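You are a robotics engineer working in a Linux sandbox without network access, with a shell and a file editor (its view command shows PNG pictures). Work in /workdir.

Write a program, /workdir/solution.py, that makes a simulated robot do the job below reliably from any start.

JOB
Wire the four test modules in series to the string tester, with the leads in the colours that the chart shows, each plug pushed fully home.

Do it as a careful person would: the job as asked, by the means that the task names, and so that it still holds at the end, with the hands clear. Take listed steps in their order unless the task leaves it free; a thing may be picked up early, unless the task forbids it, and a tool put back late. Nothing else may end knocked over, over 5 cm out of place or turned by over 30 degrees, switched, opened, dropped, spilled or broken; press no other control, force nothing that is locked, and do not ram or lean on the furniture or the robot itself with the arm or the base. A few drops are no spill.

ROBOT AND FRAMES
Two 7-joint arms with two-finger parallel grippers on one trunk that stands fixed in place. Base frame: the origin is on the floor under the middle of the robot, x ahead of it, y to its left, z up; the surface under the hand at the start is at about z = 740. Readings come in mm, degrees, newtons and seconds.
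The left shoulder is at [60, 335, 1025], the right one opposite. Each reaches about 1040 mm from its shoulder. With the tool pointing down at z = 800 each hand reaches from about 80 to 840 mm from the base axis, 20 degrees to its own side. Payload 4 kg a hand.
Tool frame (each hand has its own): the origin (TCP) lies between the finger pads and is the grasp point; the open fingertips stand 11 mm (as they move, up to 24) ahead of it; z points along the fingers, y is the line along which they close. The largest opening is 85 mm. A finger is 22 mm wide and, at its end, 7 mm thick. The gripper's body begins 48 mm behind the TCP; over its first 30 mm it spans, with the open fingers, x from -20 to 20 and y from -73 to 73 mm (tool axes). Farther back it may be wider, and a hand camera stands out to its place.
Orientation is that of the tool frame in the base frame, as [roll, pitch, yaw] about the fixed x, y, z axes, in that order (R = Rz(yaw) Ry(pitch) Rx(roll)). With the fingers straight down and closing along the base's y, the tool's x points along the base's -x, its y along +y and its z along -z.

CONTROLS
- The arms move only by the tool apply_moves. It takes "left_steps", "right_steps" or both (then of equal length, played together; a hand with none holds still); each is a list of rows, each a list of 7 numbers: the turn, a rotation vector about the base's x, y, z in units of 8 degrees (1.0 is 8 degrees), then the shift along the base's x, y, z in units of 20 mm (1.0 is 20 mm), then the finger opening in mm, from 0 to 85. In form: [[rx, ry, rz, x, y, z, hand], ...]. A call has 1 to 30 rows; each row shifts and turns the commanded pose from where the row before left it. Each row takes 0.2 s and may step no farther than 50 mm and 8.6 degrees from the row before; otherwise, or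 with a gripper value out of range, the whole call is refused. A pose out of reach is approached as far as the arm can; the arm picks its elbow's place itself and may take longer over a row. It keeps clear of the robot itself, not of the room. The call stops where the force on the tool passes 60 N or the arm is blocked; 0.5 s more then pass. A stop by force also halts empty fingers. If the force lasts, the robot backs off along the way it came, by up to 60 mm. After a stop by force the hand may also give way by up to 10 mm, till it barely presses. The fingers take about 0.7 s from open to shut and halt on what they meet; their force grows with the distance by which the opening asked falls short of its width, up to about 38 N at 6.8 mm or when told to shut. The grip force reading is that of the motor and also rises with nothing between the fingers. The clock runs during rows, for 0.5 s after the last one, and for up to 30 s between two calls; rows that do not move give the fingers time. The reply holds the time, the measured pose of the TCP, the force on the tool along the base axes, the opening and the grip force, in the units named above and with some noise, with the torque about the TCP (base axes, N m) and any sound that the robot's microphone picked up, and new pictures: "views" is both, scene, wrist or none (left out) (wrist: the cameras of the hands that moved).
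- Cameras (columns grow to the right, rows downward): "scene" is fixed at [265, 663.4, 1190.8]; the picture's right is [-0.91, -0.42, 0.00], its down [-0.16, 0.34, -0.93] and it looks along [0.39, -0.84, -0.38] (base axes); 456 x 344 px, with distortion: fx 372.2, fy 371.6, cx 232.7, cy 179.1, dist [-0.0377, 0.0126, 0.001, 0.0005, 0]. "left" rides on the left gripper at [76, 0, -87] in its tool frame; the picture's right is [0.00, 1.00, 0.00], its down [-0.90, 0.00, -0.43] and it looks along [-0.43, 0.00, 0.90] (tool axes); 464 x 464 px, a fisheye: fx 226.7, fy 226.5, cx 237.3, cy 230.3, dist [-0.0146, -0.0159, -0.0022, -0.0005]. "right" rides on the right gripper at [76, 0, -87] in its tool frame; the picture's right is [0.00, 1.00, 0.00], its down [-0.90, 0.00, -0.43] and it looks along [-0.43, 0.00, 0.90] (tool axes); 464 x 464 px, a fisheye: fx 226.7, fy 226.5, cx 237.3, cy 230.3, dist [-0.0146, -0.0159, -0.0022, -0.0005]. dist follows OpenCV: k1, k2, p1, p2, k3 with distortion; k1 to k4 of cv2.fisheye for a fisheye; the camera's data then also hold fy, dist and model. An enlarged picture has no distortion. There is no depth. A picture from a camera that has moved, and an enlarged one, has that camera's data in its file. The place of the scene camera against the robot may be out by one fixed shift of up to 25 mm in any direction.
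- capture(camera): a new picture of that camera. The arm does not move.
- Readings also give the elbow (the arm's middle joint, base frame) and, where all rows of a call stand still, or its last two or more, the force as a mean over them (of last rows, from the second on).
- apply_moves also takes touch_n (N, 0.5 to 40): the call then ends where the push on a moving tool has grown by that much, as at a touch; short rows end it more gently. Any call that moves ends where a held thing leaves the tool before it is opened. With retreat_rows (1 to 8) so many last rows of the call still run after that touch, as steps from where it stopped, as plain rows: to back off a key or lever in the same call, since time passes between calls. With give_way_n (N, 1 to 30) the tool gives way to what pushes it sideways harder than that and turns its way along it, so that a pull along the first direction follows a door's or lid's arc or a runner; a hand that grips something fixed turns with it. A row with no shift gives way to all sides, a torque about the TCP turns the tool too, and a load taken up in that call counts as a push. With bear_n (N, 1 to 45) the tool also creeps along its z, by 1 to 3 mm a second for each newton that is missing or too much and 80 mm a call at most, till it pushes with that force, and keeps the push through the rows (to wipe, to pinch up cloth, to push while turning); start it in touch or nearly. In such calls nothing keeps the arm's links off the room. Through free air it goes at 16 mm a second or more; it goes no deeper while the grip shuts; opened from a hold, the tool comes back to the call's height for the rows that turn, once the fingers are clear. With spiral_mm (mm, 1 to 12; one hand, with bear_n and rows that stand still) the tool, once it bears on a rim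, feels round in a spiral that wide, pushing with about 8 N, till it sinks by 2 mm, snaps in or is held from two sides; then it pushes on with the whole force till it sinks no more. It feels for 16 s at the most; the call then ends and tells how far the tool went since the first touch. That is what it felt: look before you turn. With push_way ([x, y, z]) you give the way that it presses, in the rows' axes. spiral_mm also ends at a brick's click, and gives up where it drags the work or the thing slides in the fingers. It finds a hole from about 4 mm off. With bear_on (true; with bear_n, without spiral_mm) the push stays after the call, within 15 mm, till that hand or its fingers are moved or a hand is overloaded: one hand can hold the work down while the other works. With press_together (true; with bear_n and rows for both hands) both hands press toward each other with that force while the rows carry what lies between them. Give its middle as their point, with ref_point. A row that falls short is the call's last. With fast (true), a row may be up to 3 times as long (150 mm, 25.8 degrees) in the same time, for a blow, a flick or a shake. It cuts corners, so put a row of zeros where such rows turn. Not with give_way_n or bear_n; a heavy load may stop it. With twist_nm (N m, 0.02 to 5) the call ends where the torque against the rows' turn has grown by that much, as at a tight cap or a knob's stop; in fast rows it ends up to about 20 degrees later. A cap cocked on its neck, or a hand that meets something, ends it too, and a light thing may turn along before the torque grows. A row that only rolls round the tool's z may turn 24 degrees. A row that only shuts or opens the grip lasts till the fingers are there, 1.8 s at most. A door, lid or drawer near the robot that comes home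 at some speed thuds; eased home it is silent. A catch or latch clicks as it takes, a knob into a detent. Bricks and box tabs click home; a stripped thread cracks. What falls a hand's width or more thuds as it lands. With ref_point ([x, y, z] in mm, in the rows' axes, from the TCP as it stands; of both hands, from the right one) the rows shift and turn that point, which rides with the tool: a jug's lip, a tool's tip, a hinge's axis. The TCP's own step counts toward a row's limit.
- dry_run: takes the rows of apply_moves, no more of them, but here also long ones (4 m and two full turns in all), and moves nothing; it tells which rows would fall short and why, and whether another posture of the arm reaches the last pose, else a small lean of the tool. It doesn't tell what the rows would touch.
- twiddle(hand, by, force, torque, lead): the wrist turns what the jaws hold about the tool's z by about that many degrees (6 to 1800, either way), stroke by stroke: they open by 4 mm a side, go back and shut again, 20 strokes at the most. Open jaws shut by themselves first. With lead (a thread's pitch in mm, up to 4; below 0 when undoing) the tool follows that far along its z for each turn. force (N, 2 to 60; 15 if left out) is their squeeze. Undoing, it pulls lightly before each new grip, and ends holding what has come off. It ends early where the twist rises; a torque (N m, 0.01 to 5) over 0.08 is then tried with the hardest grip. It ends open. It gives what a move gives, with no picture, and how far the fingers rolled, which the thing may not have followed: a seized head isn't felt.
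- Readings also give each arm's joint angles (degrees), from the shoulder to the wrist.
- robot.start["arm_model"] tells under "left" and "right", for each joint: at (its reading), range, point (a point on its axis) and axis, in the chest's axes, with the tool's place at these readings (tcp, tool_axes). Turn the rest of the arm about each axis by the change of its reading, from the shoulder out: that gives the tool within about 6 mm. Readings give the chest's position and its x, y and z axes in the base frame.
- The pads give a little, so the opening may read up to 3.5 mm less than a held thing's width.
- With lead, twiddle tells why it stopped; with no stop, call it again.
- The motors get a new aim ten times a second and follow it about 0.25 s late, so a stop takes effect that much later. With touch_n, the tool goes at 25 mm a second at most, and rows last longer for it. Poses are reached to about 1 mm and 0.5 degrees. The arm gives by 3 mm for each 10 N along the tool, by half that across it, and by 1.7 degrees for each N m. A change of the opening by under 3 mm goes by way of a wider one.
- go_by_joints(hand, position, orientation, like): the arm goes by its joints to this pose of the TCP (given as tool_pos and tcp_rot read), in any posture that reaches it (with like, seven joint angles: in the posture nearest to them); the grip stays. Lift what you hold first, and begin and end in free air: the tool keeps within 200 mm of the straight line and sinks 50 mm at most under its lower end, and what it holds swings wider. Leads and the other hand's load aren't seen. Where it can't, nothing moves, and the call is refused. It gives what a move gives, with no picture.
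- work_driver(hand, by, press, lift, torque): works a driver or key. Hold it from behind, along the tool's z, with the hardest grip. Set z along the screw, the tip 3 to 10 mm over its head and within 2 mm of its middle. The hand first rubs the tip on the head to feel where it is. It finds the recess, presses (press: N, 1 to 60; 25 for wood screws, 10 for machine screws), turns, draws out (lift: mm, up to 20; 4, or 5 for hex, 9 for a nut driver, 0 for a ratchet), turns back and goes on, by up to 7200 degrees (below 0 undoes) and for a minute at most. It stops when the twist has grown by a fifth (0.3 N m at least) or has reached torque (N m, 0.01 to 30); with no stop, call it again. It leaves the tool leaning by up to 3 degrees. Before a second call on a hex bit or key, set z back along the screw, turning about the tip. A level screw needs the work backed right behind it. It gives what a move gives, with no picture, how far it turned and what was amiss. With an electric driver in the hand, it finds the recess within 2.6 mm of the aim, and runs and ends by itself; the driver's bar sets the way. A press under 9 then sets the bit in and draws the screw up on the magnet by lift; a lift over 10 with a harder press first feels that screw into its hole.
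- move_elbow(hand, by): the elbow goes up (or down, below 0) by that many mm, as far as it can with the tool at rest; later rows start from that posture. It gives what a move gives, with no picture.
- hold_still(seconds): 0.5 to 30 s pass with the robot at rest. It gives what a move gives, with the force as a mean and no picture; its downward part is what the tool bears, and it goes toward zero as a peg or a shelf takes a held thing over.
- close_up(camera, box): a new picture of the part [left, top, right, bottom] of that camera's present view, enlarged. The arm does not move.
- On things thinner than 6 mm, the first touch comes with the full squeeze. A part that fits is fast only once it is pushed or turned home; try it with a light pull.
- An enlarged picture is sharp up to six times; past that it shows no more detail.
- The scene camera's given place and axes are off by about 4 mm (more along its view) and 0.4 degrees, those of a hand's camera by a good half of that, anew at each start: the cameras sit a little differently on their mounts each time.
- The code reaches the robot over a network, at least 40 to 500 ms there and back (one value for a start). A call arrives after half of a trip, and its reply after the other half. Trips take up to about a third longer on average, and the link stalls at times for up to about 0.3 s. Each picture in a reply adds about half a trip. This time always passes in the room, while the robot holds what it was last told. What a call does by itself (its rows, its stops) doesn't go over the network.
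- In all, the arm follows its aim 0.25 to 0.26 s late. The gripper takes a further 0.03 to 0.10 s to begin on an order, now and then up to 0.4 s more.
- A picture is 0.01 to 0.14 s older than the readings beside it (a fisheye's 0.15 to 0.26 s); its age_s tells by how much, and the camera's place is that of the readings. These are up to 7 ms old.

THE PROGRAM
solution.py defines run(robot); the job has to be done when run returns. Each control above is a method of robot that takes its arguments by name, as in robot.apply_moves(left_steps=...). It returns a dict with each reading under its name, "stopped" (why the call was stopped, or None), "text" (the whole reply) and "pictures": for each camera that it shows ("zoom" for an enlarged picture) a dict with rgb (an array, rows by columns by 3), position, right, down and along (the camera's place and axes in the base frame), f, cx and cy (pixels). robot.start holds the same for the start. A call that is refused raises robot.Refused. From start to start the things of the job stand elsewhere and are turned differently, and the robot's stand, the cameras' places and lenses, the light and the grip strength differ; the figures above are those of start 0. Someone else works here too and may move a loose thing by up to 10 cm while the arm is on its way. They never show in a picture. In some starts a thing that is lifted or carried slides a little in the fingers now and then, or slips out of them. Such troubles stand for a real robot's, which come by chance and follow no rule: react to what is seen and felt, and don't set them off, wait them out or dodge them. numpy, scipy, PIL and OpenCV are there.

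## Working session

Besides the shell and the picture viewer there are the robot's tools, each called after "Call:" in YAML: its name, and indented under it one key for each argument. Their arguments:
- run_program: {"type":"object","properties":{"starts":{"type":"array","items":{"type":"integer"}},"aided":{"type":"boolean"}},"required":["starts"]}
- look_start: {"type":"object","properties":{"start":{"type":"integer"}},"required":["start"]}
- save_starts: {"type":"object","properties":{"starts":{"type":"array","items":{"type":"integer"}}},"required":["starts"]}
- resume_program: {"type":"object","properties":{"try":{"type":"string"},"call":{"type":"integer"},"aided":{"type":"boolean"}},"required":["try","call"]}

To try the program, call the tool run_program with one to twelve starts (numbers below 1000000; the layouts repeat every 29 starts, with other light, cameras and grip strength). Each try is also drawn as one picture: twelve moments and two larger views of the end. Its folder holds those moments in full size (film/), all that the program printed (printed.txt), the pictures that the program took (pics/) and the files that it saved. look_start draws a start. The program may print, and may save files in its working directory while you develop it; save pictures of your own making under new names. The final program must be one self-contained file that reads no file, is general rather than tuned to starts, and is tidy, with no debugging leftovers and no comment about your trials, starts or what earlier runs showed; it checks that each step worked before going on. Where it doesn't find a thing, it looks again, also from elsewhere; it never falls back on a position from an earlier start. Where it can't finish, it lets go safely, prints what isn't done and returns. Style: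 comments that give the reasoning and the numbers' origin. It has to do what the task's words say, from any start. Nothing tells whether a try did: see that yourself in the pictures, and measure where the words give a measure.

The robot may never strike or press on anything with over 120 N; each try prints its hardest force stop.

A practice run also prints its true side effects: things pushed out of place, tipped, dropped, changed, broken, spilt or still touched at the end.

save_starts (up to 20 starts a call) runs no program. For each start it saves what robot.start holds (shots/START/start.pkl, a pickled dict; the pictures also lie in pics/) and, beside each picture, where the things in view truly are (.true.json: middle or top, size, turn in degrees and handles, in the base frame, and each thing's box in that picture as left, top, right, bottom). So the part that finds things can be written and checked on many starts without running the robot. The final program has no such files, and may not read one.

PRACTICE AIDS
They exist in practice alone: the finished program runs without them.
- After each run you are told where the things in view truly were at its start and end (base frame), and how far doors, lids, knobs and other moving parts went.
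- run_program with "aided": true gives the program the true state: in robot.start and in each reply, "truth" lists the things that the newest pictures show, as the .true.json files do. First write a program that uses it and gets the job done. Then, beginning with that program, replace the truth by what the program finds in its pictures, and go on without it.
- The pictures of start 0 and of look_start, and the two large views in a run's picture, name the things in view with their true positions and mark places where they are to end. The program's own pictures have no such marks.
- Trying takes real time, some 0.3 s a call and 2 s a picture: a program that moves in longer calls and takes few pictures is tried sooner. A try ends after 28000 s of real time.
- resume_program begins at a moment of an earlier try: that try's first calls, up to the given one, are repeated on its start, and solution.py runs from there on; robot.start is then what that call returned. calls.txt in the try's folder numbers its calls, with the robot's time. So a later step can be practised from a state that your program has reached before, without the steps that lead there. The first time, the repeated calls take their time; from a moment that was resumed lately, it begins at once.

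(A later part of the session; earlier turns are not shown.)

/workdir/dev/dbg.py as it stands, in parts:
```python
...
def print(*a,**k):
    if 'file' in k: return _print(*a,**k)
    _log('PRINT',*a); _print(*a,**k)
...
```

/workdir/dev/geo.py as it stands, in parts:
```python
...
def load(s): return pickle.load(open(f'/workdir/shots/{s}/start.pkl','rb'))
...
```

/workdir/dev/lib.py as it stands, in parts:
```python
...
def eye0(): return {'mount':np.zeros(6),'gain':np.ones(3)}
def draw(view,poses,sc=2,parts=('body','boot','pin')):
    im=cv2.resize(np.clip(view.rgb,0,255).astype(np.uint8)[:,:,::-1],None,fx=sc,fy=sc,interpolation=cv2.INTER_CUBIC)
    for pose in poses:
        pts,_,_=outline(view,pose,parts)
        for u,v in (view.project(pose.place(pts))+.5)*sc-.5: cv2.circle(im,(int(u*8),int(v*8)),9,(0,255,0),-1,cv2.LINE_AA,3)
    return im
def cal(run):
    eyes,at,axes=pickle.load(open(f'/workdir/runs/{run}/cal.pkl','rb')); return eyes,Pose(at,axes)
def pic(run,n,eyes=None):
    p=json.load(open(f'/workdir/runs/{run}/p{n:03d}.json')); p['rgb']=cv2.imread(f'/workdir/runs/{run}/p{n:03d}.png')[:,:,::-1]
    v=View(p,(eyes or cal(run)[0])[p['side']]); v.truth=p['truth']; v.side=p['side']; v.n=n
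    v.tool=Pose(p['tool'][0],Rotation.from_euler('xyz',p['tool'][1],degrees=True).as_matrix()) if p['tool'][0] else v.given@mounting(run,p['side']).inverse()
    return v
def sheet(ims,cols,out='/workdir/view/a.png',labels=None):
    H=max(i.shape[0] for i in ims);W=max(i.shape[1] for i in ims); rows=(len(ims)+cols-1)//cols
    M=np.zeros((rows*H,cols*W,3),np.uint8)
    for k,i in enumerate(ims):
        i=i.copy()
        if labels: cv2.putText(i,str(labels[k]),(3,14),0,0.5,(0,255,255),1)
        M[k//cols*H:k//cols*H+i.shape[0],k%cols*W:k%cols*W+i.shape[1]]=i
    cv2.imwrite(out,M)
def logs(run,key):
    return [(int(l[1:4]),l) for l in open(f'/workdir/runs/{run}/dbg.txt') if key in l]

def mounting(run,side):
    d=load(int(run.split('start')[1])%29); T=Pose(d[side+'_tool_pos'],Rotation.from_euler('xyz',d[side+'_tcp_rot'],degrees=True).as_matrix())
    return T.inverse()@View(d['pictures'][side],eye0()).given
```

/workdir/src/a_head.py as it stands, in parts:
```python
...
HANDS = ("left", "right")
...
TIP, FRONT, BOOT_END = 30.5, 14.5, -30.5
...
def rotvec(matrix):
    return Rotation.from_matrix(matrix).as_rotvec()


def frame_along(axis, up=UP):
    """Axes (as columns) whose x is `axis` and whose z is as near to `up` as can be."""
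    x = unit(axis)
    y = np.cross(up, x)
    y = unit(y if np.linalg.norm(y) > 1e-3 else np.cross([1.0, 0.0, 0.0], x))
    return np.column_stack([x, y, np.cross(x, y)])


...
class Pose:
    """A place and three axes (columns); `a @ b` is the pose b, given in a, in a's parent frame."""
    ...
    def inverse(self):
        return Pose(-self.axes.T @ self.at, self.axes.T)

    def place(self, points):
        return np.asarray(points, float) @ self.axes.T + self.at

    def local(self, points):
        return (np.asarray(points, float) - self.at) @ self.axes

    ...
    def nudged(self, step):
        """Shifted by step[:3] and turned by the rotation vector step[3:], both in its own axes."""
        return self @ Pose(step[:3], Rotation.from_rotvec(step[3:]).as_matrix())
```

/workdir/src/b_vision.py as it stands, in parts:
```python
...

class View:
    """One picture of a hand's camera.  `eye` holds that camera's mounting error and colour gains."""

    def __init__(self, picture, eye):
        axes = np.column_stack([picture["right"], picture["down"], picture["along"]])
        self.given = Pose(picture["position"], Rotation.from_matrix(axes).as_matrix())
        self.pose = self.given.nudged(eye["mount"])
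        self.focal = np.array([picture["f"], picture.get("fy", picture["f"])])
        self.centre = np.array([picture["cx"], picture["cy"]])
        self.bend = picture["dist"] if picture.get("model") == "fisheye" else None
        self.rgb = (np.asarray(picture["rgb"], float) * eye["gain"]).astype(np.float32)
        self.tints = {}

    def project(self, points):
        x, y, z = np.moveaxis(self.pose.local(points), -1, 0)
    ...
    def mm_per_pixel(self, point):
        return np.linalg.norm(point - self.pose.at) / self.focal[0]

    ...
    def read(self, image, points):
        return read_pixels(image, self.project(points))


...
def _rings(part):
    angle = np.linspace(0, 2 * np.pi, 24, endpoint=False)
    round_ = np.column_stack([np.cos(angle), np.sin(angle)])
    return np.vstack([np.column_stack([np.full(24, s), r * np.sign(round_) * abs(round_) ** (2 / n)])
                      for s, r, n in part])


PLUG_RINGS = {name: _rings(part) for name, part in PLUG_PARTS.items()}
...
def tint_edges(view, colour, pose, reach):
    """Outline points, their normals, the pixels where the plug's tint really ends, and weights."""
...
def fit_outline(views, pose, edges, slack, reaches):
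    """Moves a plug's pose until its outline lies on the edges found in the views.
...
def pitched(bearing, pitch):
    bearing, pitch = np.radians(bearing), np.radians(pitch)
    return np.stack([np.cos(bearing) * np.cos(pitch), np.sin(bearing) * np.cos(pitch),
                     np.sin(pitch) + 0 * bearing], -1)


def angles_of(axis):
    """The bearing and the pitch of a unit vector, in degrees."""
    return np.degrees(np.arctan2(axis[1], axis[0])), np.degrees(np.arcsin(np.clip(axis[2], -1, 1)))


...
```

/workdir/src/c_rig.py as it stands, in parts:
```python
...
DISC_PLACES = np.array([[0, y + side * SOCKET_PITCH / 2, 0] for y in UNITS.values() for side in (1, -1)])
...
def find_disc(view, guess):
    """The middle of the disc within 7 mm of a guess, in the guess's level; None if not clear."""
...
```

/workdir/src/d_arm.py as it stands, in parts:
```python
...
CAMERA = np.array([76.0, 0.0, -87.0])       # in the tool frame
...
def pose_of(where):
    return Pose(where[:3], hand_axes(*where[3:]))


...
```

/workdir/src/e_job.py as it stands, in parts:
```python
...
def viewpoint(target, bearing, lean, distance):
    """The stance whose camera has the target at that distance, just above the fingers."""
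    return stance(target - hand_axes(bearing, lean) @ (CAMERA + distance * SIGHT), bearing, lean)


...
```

```bash
cd /workdir && cat runs/010_start2/dbg.txt; cat runs/010_start2/printed.txt
```

```text
[  3     9s     8r] move [692.3, 84.9, 876.6] [-179.8, 9.9, 70.1] aim [692.6   85.99 876.43]
[  4     9s     9r]  SHOT [692.3, 84.9, 876.6] [-179.8, 9.9, 70.1] [723.4 169.8 949.1] [array([198.34, 142.3 ]), array([271.57, 335.3 ])]
[  5    10s    10r]  hold [692.2, 85.0, 876.8] [-179.8, 9.9, 70.1]
[  6    10s    11r]  SHOT [692.2, 85.0, 876.8] [-179.8, 9.9, 70.1] [723.4 169.9 949.3] [array([198.46, 141.62]), array([271.66, 334.2 ])]
[  7    12s    13r]  hold [692.2, 85.0, 876.7] [-179.8, 9.9, 70.1]
[  8    12s    14r]  SHOT [692.2, 85.0, 876.7] [-179.8, 9.9, 70.1] [723.3 169.9 949.2] [array([198.68, 141.71]), array([271.84, 334.36])]
[  9    15s    17r] move [628.2, 98.5, 849.5] [-180.0, -25.1, -0.2] aim [627.31 100.   849.53]
[ 10    15s    18r]  SHOT [628.2, 98.5, 849.5] [-180.0, -25.1, -0.2] [660.4  99.1 960.5] [array([130.51, 242.86]), array([345.52, 241.11])]
[ 11    16s    19r]  hold [628.2, 98.5, 849.2] [-180.0, -25.0, -0.1]
[ 12    16s    20r]  SHOT [628.2, 98.5, 849.2] [-180.0, -25.0, -0.1] [660.5  99.2 960.1] [array([131.  , 242.77]), array([346.37, 241.35])]
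[ 13    18s    21r]  hold [628.2, 98.5, 849.3] [-180.0, -25.0, -0.1]
[ 14    18s    22r]  SHOT [628.2, 98.5, 849.3] [-180.0, -25.0, -0.1] [660.5  99.2 960.2] [array([130.98, 242.96]), array([346.27, 241.58])]
[ 15    20s    25r] move [600.4, 239.1, 812.5] [179.6, -50.1, 0.2] aim [602.4 240.  812.8]
[ 16    20s    26r]  SHOT [600.4, 239.1, 812.5] [179.6, -50.1, 0.2] [583.1 240.3 926.1] [array([133.32, 241.96]), array([347.15, 241.64])]
[ 17    21s    27r]  hold [600.5, 239.0, 812.4] [179.7, -50.1, 0.2]
[ 18    21s    28r]  SHOT [600.5, 239.0, 812.4] [179.7, -50.1, 0.2] [583.1 240.3 926.1] [array([132.27, 241.84]), array([346.31, 241.51])]
[ 19    23s    29r]  hold [600.5, 239.0, 812.4] [179.7, -50.1, 0.2]
[ 20    23s    30r]  SHOT [600.5, 239.0, 812.4] [179.7, -50.1, 0.2] [583.1 240.3 926.1] [array([132.26, 241.75]), array([346.3 , 241.43])]
[ 21    25s    32r] move [627.9, 240.3, 924.0] [179.9, -19.9, 0.2] aim [625.98 240.   924.7 ]
[ 22    25s    33r]  SHOT [627.9, 240.3, 924.0] [179.9, -19.9, 0.2] [ 670.1  241.4 1031.3] [array([124.04, 233.46]), array([345.62, 233.26])]
[ 23    26s    34r]  hold [627.8, 240.2, 923.8] [179.9, -19.9, 0.2]
[ 24    26s    35r]  SHOT [627.8, 240.2, 923.8] [179.9, -19.9, 0.2] [ 670.   241.3 1031.2] [array([121.58, 232.93]), array([343.52, 232.63])]
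[ 25    28s    36r]  hold [627.8, 240.2, 923.8] [179.9, -19.9, 0.2]
[ 26    28s    38r]  SHOT [627.8, 240.2, 923.8] [179.9, -19.9, 0.2] [ 670.   241.3 1031.2] [array([121.54, 232.88]), array([343.49, 232.57])]
[ 27    30s    40r] move [661.2, 130.7, 874.0] [179.9, -9.9, -40.0] aim [660.83 130.93 875.16]
[ 28    30s    41r]  SHOT [661.2, 130.7, 874.0] [179.9, -9.9, -40.0] [707.5  93.3 972.5] [array([155.77, 313.88]), array([320.83, 170.51])]
[ 29    32s    41r]  hold [661.2, 130.7, 874.3] [179.9, -10.0, -40.0]
[ 30    32s    43r]  SHOT [661.2, 130.7, 874.3] [179.9, -10.0, -40.0] [707.4  93.3 972.9] [array([156.79, 312.95]), array([321.96, 169.8 ])]
[ 31    33s    44r]  hold [661.2, 130.8, 874.2] [179.9, -10.0, -40.0]
[ 32    33s    45r]  SHOT [661.2, 130.8, 874.2] [179.9, -10.0, -40.0] [707.4  93.3 972.8] [array([156.72, 312.86]), array([321.98, 169.6 ])]
[ 33    36s    47r] move [612.9, 100.0, 781.4] [179.9, -59.9, 0.1] aim [611.79 100.   781.99]
[ 34    36s    48r]  SHOT [612.9, 100.0, 781.4] [179.9, -59.9, 0.1] [576.2 100.7 890.3] [array([131.29, 242.36]), array([341.62, 241.89])]
[ 35    38s    49r]  hold [612.9, 100.2, 781.1] [-180.0, -59.9, 0.1]
[ 36    38s    50r]  SHOT [612.9, 100.2, 781.1] [-180.0, -59.9, 0.1] [576.3 100.9 890. ] [array([132.08, 240.77]), array([343.05, 240.29])]
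[ 37    39s    51r]  hold [612.9, 100.2, 781.1] [-180.0, -59.9, 0.1]
[ 38    39s    53r]  SHOT [612.9, 100.2, 781.1] [-180.0, -59.9, 0.1] [576.3 100.8 890. ] [array([131.99, 240.86]), array([342.92, 240.38])]
3.09 times; it has an f, cx and cy of its own
['stopped', 'text', '3.09 times; it has an f, cx and cy of its own', 'truth', 'pictures']
real 55 cpu 1
```

```bash
cd /workdir/dev && cat > t9.py <<'E'
from lib import *
run='010_start2'
E={'left':eye0(),'right':eye0()}
vs=[pic(run,n,E) for n in (8,14,20,26,32,38)]
aims=[(100, 430, 10,190), (100, 360, -25,190),(240, 360, -50,190),(240,360,-20,260),(100,320,-10,200),(100,360,-60,170)]
M=mounting(run,'left'); print(M.at)
S=[]
for v,(y,b,l,D) in zip(vs,aims):
    aim=pose_of(viewpoint(np.array([697.7,y,775]),b,l,D))
    T=v.given@M.inverse()
    print('reading-aim',v.tool.at-aim.at,'camtool-aim',T.at-aim.at,'camtool-reading',T.at-v.tool.at,np.degrees(rotvec(T.axes@v.tool.axes.T)),'in tool',v.tool.local(T.at))
    for s in (25,-25):
        d=find_disc(v,np.array([697.7,y+s,775])); S.append((v,y+s+55,v.project(d))); print('    ',d)
for mode in ('cam','tool'):
  def res(p):
    r=[]
    for v,y,px in S:
        g=v.given if mode=='cam' else v.tool@M
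        v.pose=g.nudged(p[4:]*[1,1,1,1/57,1/57,1/57]); d=np.array([p[0]+p[3]*y/100,p[1]+y,p[2]]); r.append((v.project(d)-px)*v.mm_per_pixel(d))
    return np.r_[np.concatenate(r)/0.1,p[4:]/[3,3,3,.3,.3,.3]]
  f=least_squares(res,np.r_[697,-55,775,0,np.zeros(6)]); print(mode,f.x,f.fun[:24]*.1)
E
python3 t9.py; grep -i -o '"name": "[^"]*"' ../shots/2/pics/000_scene.true.json | sort | uniq -c
```

```text
[ 75.    0.8 -87. ]
reading-aim [-0.4  -0.99  0.27] camtool-aim [-0.51  0.89 -0.23] camtool-reading [-0.11  1.88 -0.5 ] [ 0.09 -0.09 -0.03] in tool [ 1.79 -0.74  0.19]
     [699.85 128.36 775.  ]
     [699.92  78.02 775.  ]
reading-aim [ 0.89 -1.5  -0.23] camtool-aim [2.22 0.13 0.06] camtool-reading [1.33 1.63 0.29] [ 0.01 -0.12 -0.1 ] in tool [ 1.32 -1.63  0.3 ]
     [701.48 126.06 775.  ]
     [701.61  75.16 775.  ]
reading-aim [-1.9 -1.  -0.4] camtool-aim [-0.54  0.66 -0.02] camtool-reading [1.36 1.66 0.38] [-0.01 -0.06 -0.06] in tool [ 1.17 -1.66  0.8 ]
     [702.9 266.1 775. ]
     [703.05 214.73 775.  ]
reading-aim [ 1.82  0.2  -0.9 ] camtool-aim [ 3.25  1.86 -0.88] camtool-reading [1.42 1.66 0.02] [-0.01 -0.07 -0.1 ] in tool [ 1.35 -1.66  0.47]
     [701.58 266.22 775.  ]
     [701.71 215.61 775.  ]
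reading-aim [ 0.37 -0.13 -0.96] camtool-aim [ 2.15  0.74 -1.11] camtool-reading [ 1.78  0.87 -0.14] [ 0.05 -0.09 -0.04] in tool [ 0.77 -1.81  0.28]
     [700.39 124.34 775.  ]
     [700.53  73.67 775.  ]
reading-aim [ 1.11  0.2  -0.89] camtool-aim [ 2.33  1.67 -0.46] camtool-reading [1.21 1.47 0.44] [ 0.02 -0.08 -0.05] in tool [ 0.99 -1.46  0.83]
     [703.48 126.16 775.  ]
     [703.66  74.34 775.  ]
cam [698.41 -54.12 775.83   0.16  -1.6    2.16   2.41  -0.     0.31   0.3 ] [ 0.06 -0.01  0.    0.06  0.11 -0.01  0.1  -0.   -0.09  0.02 -0.12  0.   -0.   -0.01 -0.02 -0.    0.06 -0.04  0.08 -0.02 -0.1   0.01 -0.09 -0.01]
tool [698.04 -54.85 776.13   0.02  -2.36   0.86   1.88  -0.12   0.29   0.27] [-0.06 -0.03 -0.08 -0.02  0.11 -0.06  0.19 -0.01 -0.09  0.04 -0.11  0.02  0.06 -0.04  0.05  0.   -0.11  0.07 -0.11  0.08  0.08 -0.02  0.06 -0.03]
      2 "name": "black banana plug"
      1 "name": "black tester lead"
      6 "name": "blue banana plug"
      3 "name": "blue link lead"
      2 "name": "red banana plug"
      1 "name": "red tester lead"
```

```bash
cd /workdir/dev && cat > t10.py <<'E'
from lib import *
E={'left':eye0(),'right':eye0()}
for run,ns in (('009_start2',(7,9,11,13,16,18,20,22)),('009_start3',(7,9,11,14,17,19,21,23))):
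  eyes,row=cal(run)
  for side in HANDS:
    S=[]
    for n in ns:
        v=pic(run,n)
        if v.side!=side: continue
        print(n,side,'cam - tool',v.given.at-v.tool.place(CAMERA))
        for k,g in enumerate(row.place(DISC_PLACES)):
            d=find_disc(v,g)
            if d is not None: S.append((v,DISC_PLACES[k][1],v.project(d)))
    for mode in ('cam','tool'):
      def res(p):
        r=[]
        for v,y,px in S:
            g=v.given if mode=='cam' else Pose(v.tool.place(CAMERA),v.given.axes)
            v.pose=g.nudged(p[3:]*[1,1,1,1/57,1/57,1/57]); d=np.array([p[0],p[1]+y,p[2]]); r.append((v.project(d)-px)*v.mm_per_pixel(d))
        return np.r_[np.concatenate(r)/0.1,p[3:]/[3,3,3,.3,.3,.3]]
      f=least_squares(res,np.r_[697,-55,775,np.zeros(6)]); print(run,side,mode,f.x,f.fun[:2*len(S)]*.1)
E
python3 t10.py
```

```text
7 left cam - tool [ 0.38  0.52 -0.08]
9 left cam - tool [ 0.29  0.81 -0.07]
11 left cam - tool [ 0.59  0.97 -0.14]
13 left cam - tool [0.61 1.11 0.53]
009_start2 left cam [698.77 -54.08 776.74  -0.72   1.84   1.83  -0.06   0.02   0.1 ] [ 0.19  0.14  0.25  0.19 -0.43 -0.01 -0.48  0.05  0.   -0.05  0.1   0.    0.19 -0.22  0.17 -0.1 ]
009_start2 left tool [698.21 -54.97 776.46  -0.81   1.8    2.15  -0.14   0.04   0.11] [ 0.18  0.14  0.23  0.11 -0.32  0.07 -0.36  0.11 -0.05 -0.09  0.04 -0.04  0.13 -0.17  0.14 -0.12]
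16 right cam - tool [ 0.61 -0.06  0.58]
18 right cam - tool [ 0.48 -0.1   0.32]
20 right cam - tool [ 0.79 -0.45  0.16]
22 right cam - tool [ 0.81 -0.73  0.57]
009_start2 right cam [699.42 -55.32 776.55   2.48   0.78   2.22   0.05   0.15  -0.13] [-0.02  0.   -0.01 -0.04  0.02  0.09 -0.03  0.08 -0.02 -0.05  0.01 -0.05  0.01  0.02  0.03 -0.04]
009_start2 right tool [698.64 -55.02 775.92   2.58   0.96   2.52   0.02   0.13  -0.13] [ 0.04 -0.05  0.05 -0.11 -0.23  0.15 -0.27  0.14  0.12 -0.08  0.11 -0.09  0.08  0.06  0.11 -0.01]
7 left cam - tool [ 0.68 -0.88  0.12]
9 left cam - tool [ 0.59 -0.4  -0.31]
11 left cam - tool [ 0.5  -0.65 -0.3 ]
14 left cam - tool [ 0.44 -0.2  -0.1 ]
009_start3 left cam [698.66 -55.6  776.2   -1.23  -0.63  -3.65   0.11  -0.16   0.1 ] [ 0.05  0.    0.05 -0.09  0.22  0.18  0.21  0.24 -0.25 -0.15 -0.2  -0.1  -0.06 -0.   -0.02 -0.07]
009_start3 left tool [697.99 -55.1  776.17  -0.99  -0.5   -3.4    0.08  -0.21   0.09] [ 0.08  0.08  0.11  0.01  0.03  0.04 -0.    0.11 -0.19 -0.07 -0.14 -0.03  0.05 -0.05  0.06 -0.1 ]
17 right cam - tool [-0.82 -0.43  0.62]
19 right cam - tool [-0.72 -0.8  -0.08]
21 right cam - tool [-0.51 -0.94  0.49]
23 right cam - tool [-0.28 -0.98  0.5 ]
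009_start3 right cam [697.81 -55.73 776.47   2.32  -2.21   0.84   0.03  -0.05  -0.21] [ 0.15 -0.04  0.1  -0.11  0.03 -0.09  0.08 -0.04 -0.23  0.03 -0.29  0.06  0.05  0.12  0.12  0.06]
009_start3 right tool [698.32 -55.13 775.75   2.5   -2.2    1.24  -0.01  -0.02  -0.2 ] [ 0.1  -0.04  0.08 -0.15  0.02  0.06 -0.04  0.11 -0.19 -0.06 -0.18 -0.04  0.08  0.09  0.14  0.03]
```

```bash
cd /workdir/dev && cat > t11.py <<'E'
from lib import *
ims=[cv2.resize(cv2.imread(f'/workdir/runs/009_start2/p{n:03d}.png'),None,fx=1.35,fy=1.35,interpolation=cv2.INTER_CUBIC) for n in (31,33,35,40,42,44)]
sheet(ims,3)
E
python3 t11.py
```

```text
(no output)
```

View /workdir/view/a.png

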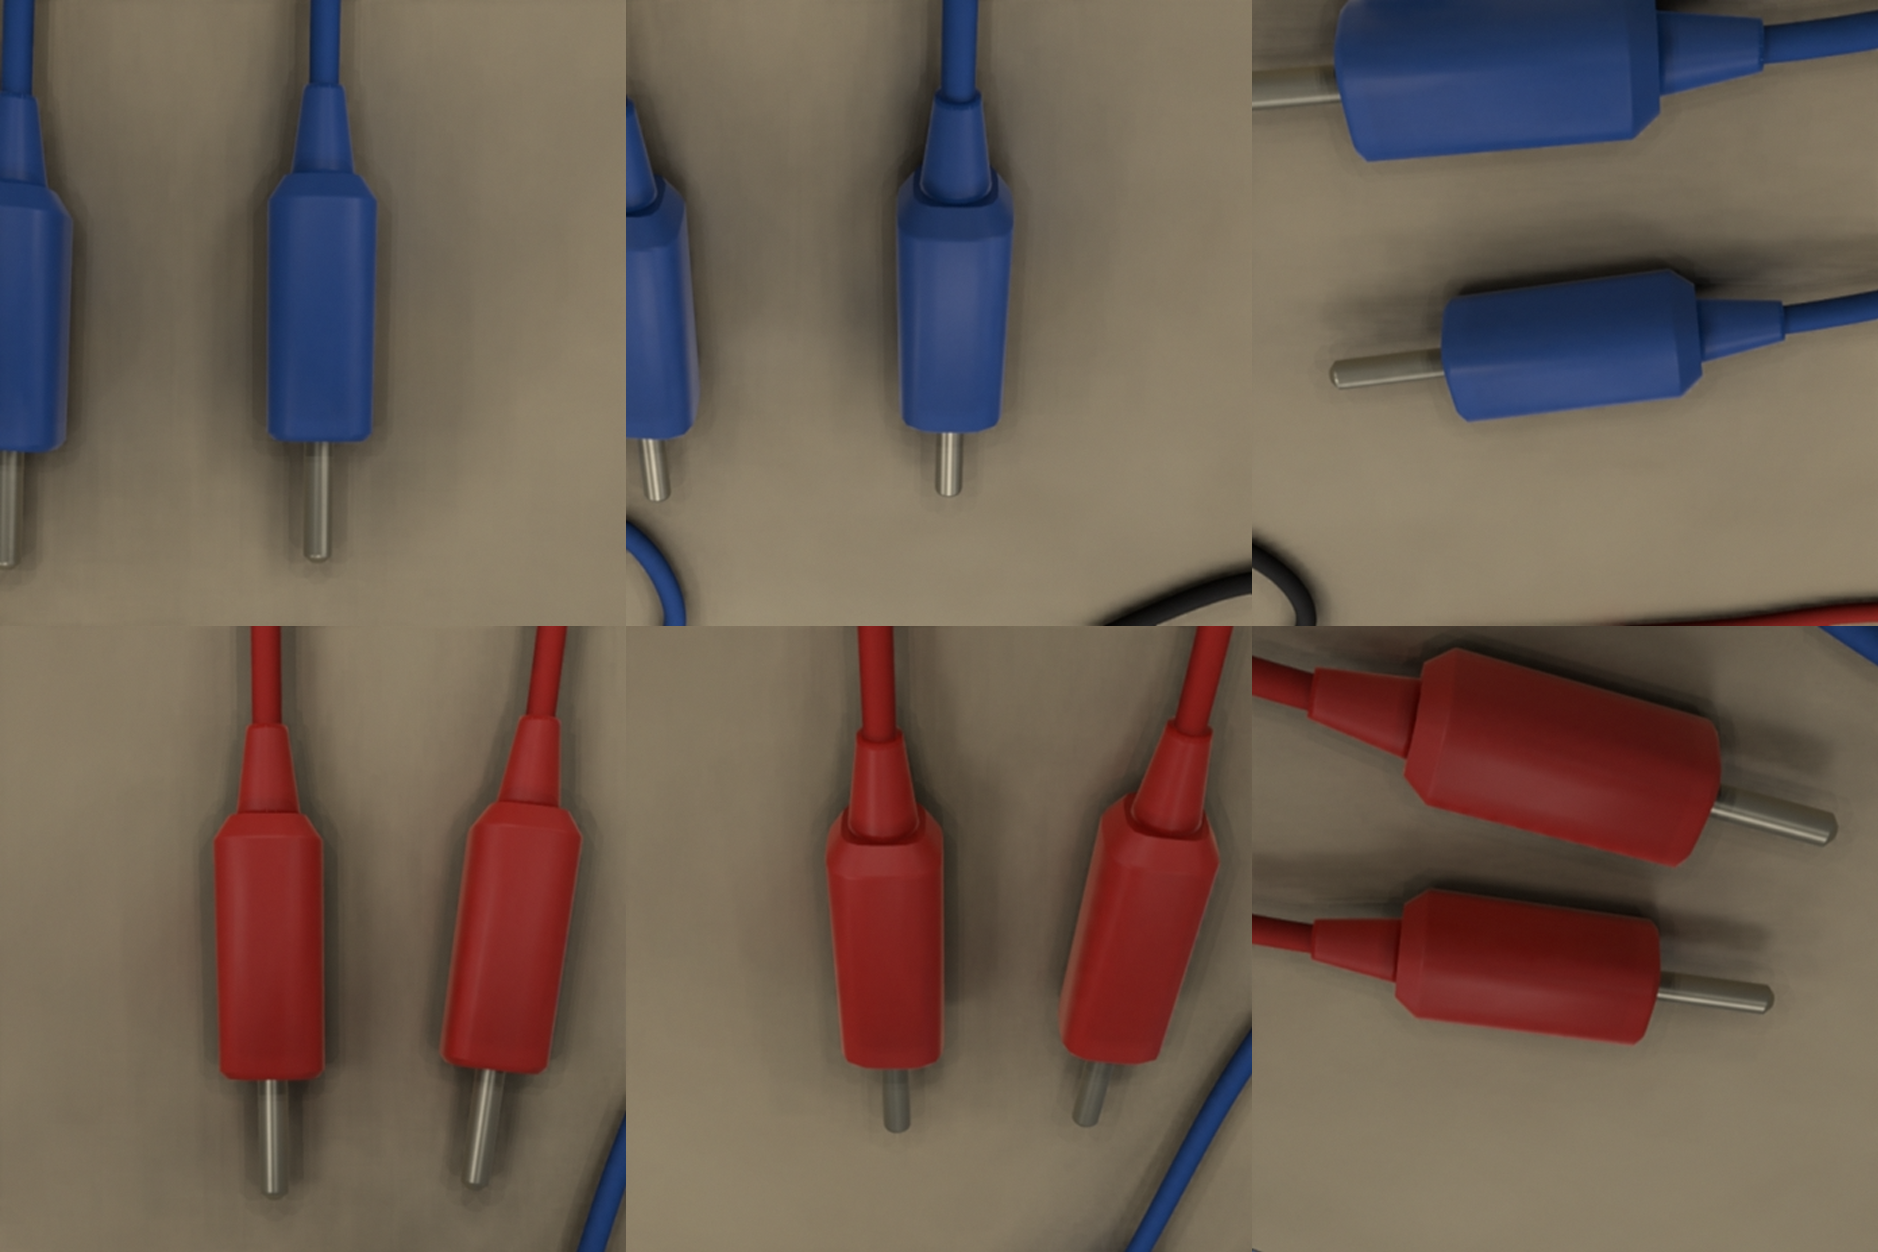

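```bash
cd /workdir && cp -r src dev/src_v1 && python3 - <<'E'
import re
p='src/b_vision.py'; s=open(p).read()
old=s[s.index('class View:'):s.index('        self.focal =')]
new='''class View:
    """One picture of a hand's camera.  Its pose is worked out from the tool's, because the place
    that comes with a picture wanders by a millimetre against that."""

    def __init__(self, picture, tool, mount, gain):
        self.tool, self.pose = tool, tool @ mount
'''
s=s.replace(old,new).replace('* eye["gain"])','* gain)')
open(p,'w').write(s)
p='dev/lib.py'; s=open(p).read()
a=s.index('def cal(run)'); b=s.index('def sheet')
s=s[:a]+'''NOM=Pose([76,0,-87],Rotation.from_rotvec(np.radians([-19.95,-19.95,88.43])).as_matrix())
def cal(run):
    eyes,at,axes=pickle.load(open(f'/workdir/runs/{run}/cal.pkl','rb'))
    for e in eyes.values():
        e['mount']=NOM.nudged(e['mount']) if len(e['mount'])==6 else Pose(*e['mount'])
    return eyes,Pose(at,axes)
def pic(run,n,eyes=None):
    p=json.load(open(f'/workdir/runs/{run}/p{n:03d}.json')); p['rgb']=cv2.imread(f'/workdir/runs/{run}/p{n:03d}.png')[:,:,::-1]
    e=(eyes or cal(run)[0])[p['side']]
    tool=Pose(p['tool'][0],Rotation.from_euler('xyz',p['tool'][1],degrees=True).as_matrix())
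    v=View(p,tool,e['mount'],e['gain']); v.truth=p['truth']; v.side=p['side']; v.n=n
    return v
'''+s[b:s.index('def mounting')]
open(p,'w').write(s)
E
cat > dev/t12.py <<'E'
from lib import *
# joint fit of plug shape
R={'009_start2':((7,9,11,13,16,18,20,22),((31,33,35),(40,42,44),(49,51,53))),'009_start3':((7,9,11,14,17,19,21,23),((31,33,36),(41,43,46),(51,53,55)))}
data=[]
for run,(ns,shots) in R.items():
    eyes,row=cal(run)
    for side in HANDS:
        S=[]
        for n in ns:
            v=pic(run,n)
            if v.side!=side: continue
            for k,g in enumerate(row.place(DISC_PLACES)):
                d=find_disc(v,g)
                if d is not None: S.append((v,DISC_PLACES[k][1],v.project(d)))
        def res(p):
            r=[]
            for v,y,px in S:
                v.pose=v.tool@NOM.nudged(p*[1,1,1,1/57,1/57,1/57]); d=np.array([698.15,-55+y,776.05]); r.append((v.project(d)-px)*v.mm_per_pixel(d))
            return np.r_[np.concatenate(r)/0.1,p/[3,3,3,.3,.3,.3]]
        f=least_squares(res,np.zeros(6)); print(run,side,f.x,np.std(f.fun[:-6])*.1); eyes[side]['mount']=NOM.nudged(f.x*[1,1,1,1/57,1/57,1/57])
    L=logs(run,'SHOT')
    for k,tr in enumerate(shots):
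        l=dict(L)[tr[0]]; m=re.search(r'SHOT (\w+)\[(.*?)\] b(\S+).*err\[(.*)\]',l); c=np.array(m[2].split(),float)-np.array(m[4].split(),float)
        data.append([m[1],[pic(run,n,eyes) for n in tr],Pose(c,frame_along(pitched(float(m[3]),0))),c])
import lib
def setshape(q):
    w1,w2,s2,s3,w3,n,r1,r2,be,cf=q
    parts={"body":((FRONT,w1-cf,n),(FRONT-cf,w1,n),(s2,w2,n),(s3,w3,n)),"boot":((s3,r1,2),(be,r2,2)),"pin":((FRONT,1.8,2),(TIP,1.8,2)),"cable":((be,2,2),(be-15,2.5,2))}
    for k,v in parts.items(): lib.PLUG_RINGS[k]=lib._rings(v)
    return parts
q=np.array([7,7,-15.5,-18.5,5.2,4,3.8,2.7,-30.5,0.3])
for it in range(7):
    setshape(q)
    for d in data:
        d[2],sh,_=fit_outline(d[1],d[2],lambda v,p,r:tint_edges(v,d[0],p,r),[3,3,3,.1,.1,.1],[2,1.2,.8] if it<2 else [.8])
    # residual of silhouette as signed distance of found edge pixels to model silhouette
    F=[[tint_edges(v,d[0],d[2],0.8) for v in d[1]] for d in data]
    def res(x):
        setshape(x[:10]); r=[]
        for i,(d,f) in enumerate(zip(data,F)):
            P=d[2].nudged(x[10+6*i:16+6*i]*[1,1,1,.02,.02,.02])
            for v,(pts,nrm,px,w) in zip(d[1],f):
                H=[cv2.convexHull(v.project(P.place(lib.PLUG_RINGS[k])).astype(np.float32)) for k in('body','boot')]
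                r.append(np.array([max(cv2.pointPolygonTest(h,a.tolist(),True) for h in H) for a in px])*v.mm_per_pixel(P.at)*w)
        return np.concatenate(r)
    x0=np.r_[q,np.zeros(6*len(data))]
    def jac(x):
        r0=res(x); return np.column_stack([(res(x+0.03*e)-r0)/0.03 for e in np.eye(len(x))])
    f=least_squares(res,x0,jac,loss='cauchy',f_scale=0.15,max_nfev=4); q=f.x[:10]
    for i,d in enumerate(data): d[2]=d[2].nudged(f.x[10+6*i:16+6*i]*[1,1,1,.02,.02,.02])
    print(q,np.median(abs(f.fun)))
setshape(q)
for d in data: print(d[0],d[2].at-d[3],angles_of(d[2].axes[:,0]),np.degrees(np.arcsin(d[2].axes[2,1])))
sheet([draw(v,[d[2]],1.35) for d in (data[0],data[1]) for v in d[1]],3)
pickle.dump([(d[0],d[2].at,d[2].axes) for d in data],open('/tmp/shape.pkl','wb'))
E
cd dev && time python3 t12.py
```

```text
009_start2 left [-0.33  2.38  2.48  0.04 -0.08 -0.03] 0.20719163837783883
009_start2 right [ 2.66  2.17  2.14  0.27  0.06 -0.1 ] 0.25576733081398073
009_start3 left [-1.29 -0.83 -3.26  0.01 -0.09  0.12] 0.1532355071438785
009_start3 right [ 2.48 -1.7   0.98  0.07 -0.04 -0.2 ] 0.1900727770181511
[  6.79   6.97 -15.48 -18.56   5.04   3.48   4.18   2.44 -28.93   1.02] 0.1485862333239684
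[  6.79   6.87 -15.44 -18.53   4.89   4.07   4.05   1.08 -38.18   1.01] 0.1058970462110121
[  6.79   6.88 -15.49 -18.56   4.89   4.     4.09   1.2  -38.2    1.01] 0.10393293850159485
[  6.79   6.88 -15.49 -18.56   4.89   4.     4.09   1.2  -38.2    1.01] 0.0994059803397302
[  6.77   6.86 -15.51 -18.55   4.91   4.05   4.08   1.25 -38.2    1.03] 0.10029755909758732
[  6.77   6.86 -15.51 -18.55   4.91   4.05   4.08   1.25 -38.2    1.03] 0.09310909460731717
[  6.76   6.85 -15.49 -18.56   4.93   4.08   4.08   1.25 -38.19   1.03] 0.09703791960236818
blue [ 0.33 -0.92 -0.28] (np.float64(120.24347106933574), np.float64(-0.23152971462391572)) 0.9821966514269684
red [-0.18  1.03  0.16] (np.float64(-62.94068310989206), np.float64(-0.24142688986202748)) 0.12106563515862254
black [-0.14 -1.16 -0.47] (np.float64(78.50332760458642), np.float64(0.17779833678654083)) 4.566421237816929
blue [-0.17 -1.12 -0.22] (np.float64(111.0611083392361), np.float64(0.47858836116794456)) -3.4681189446757172
red [ 0.12  0.97 -0.02] (np.float64(-120.64375050084875), np.float64(-0.05813997896216587)) -3.7182373213888114
black [-0.21 -1.19 -0.2 ] (np.float64(92.64630708888176), np.float64(0.02963598795324976)) 0.4435762120647921
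real	0m3.896s
user	0m4.818s
sys	0m0.088s
```

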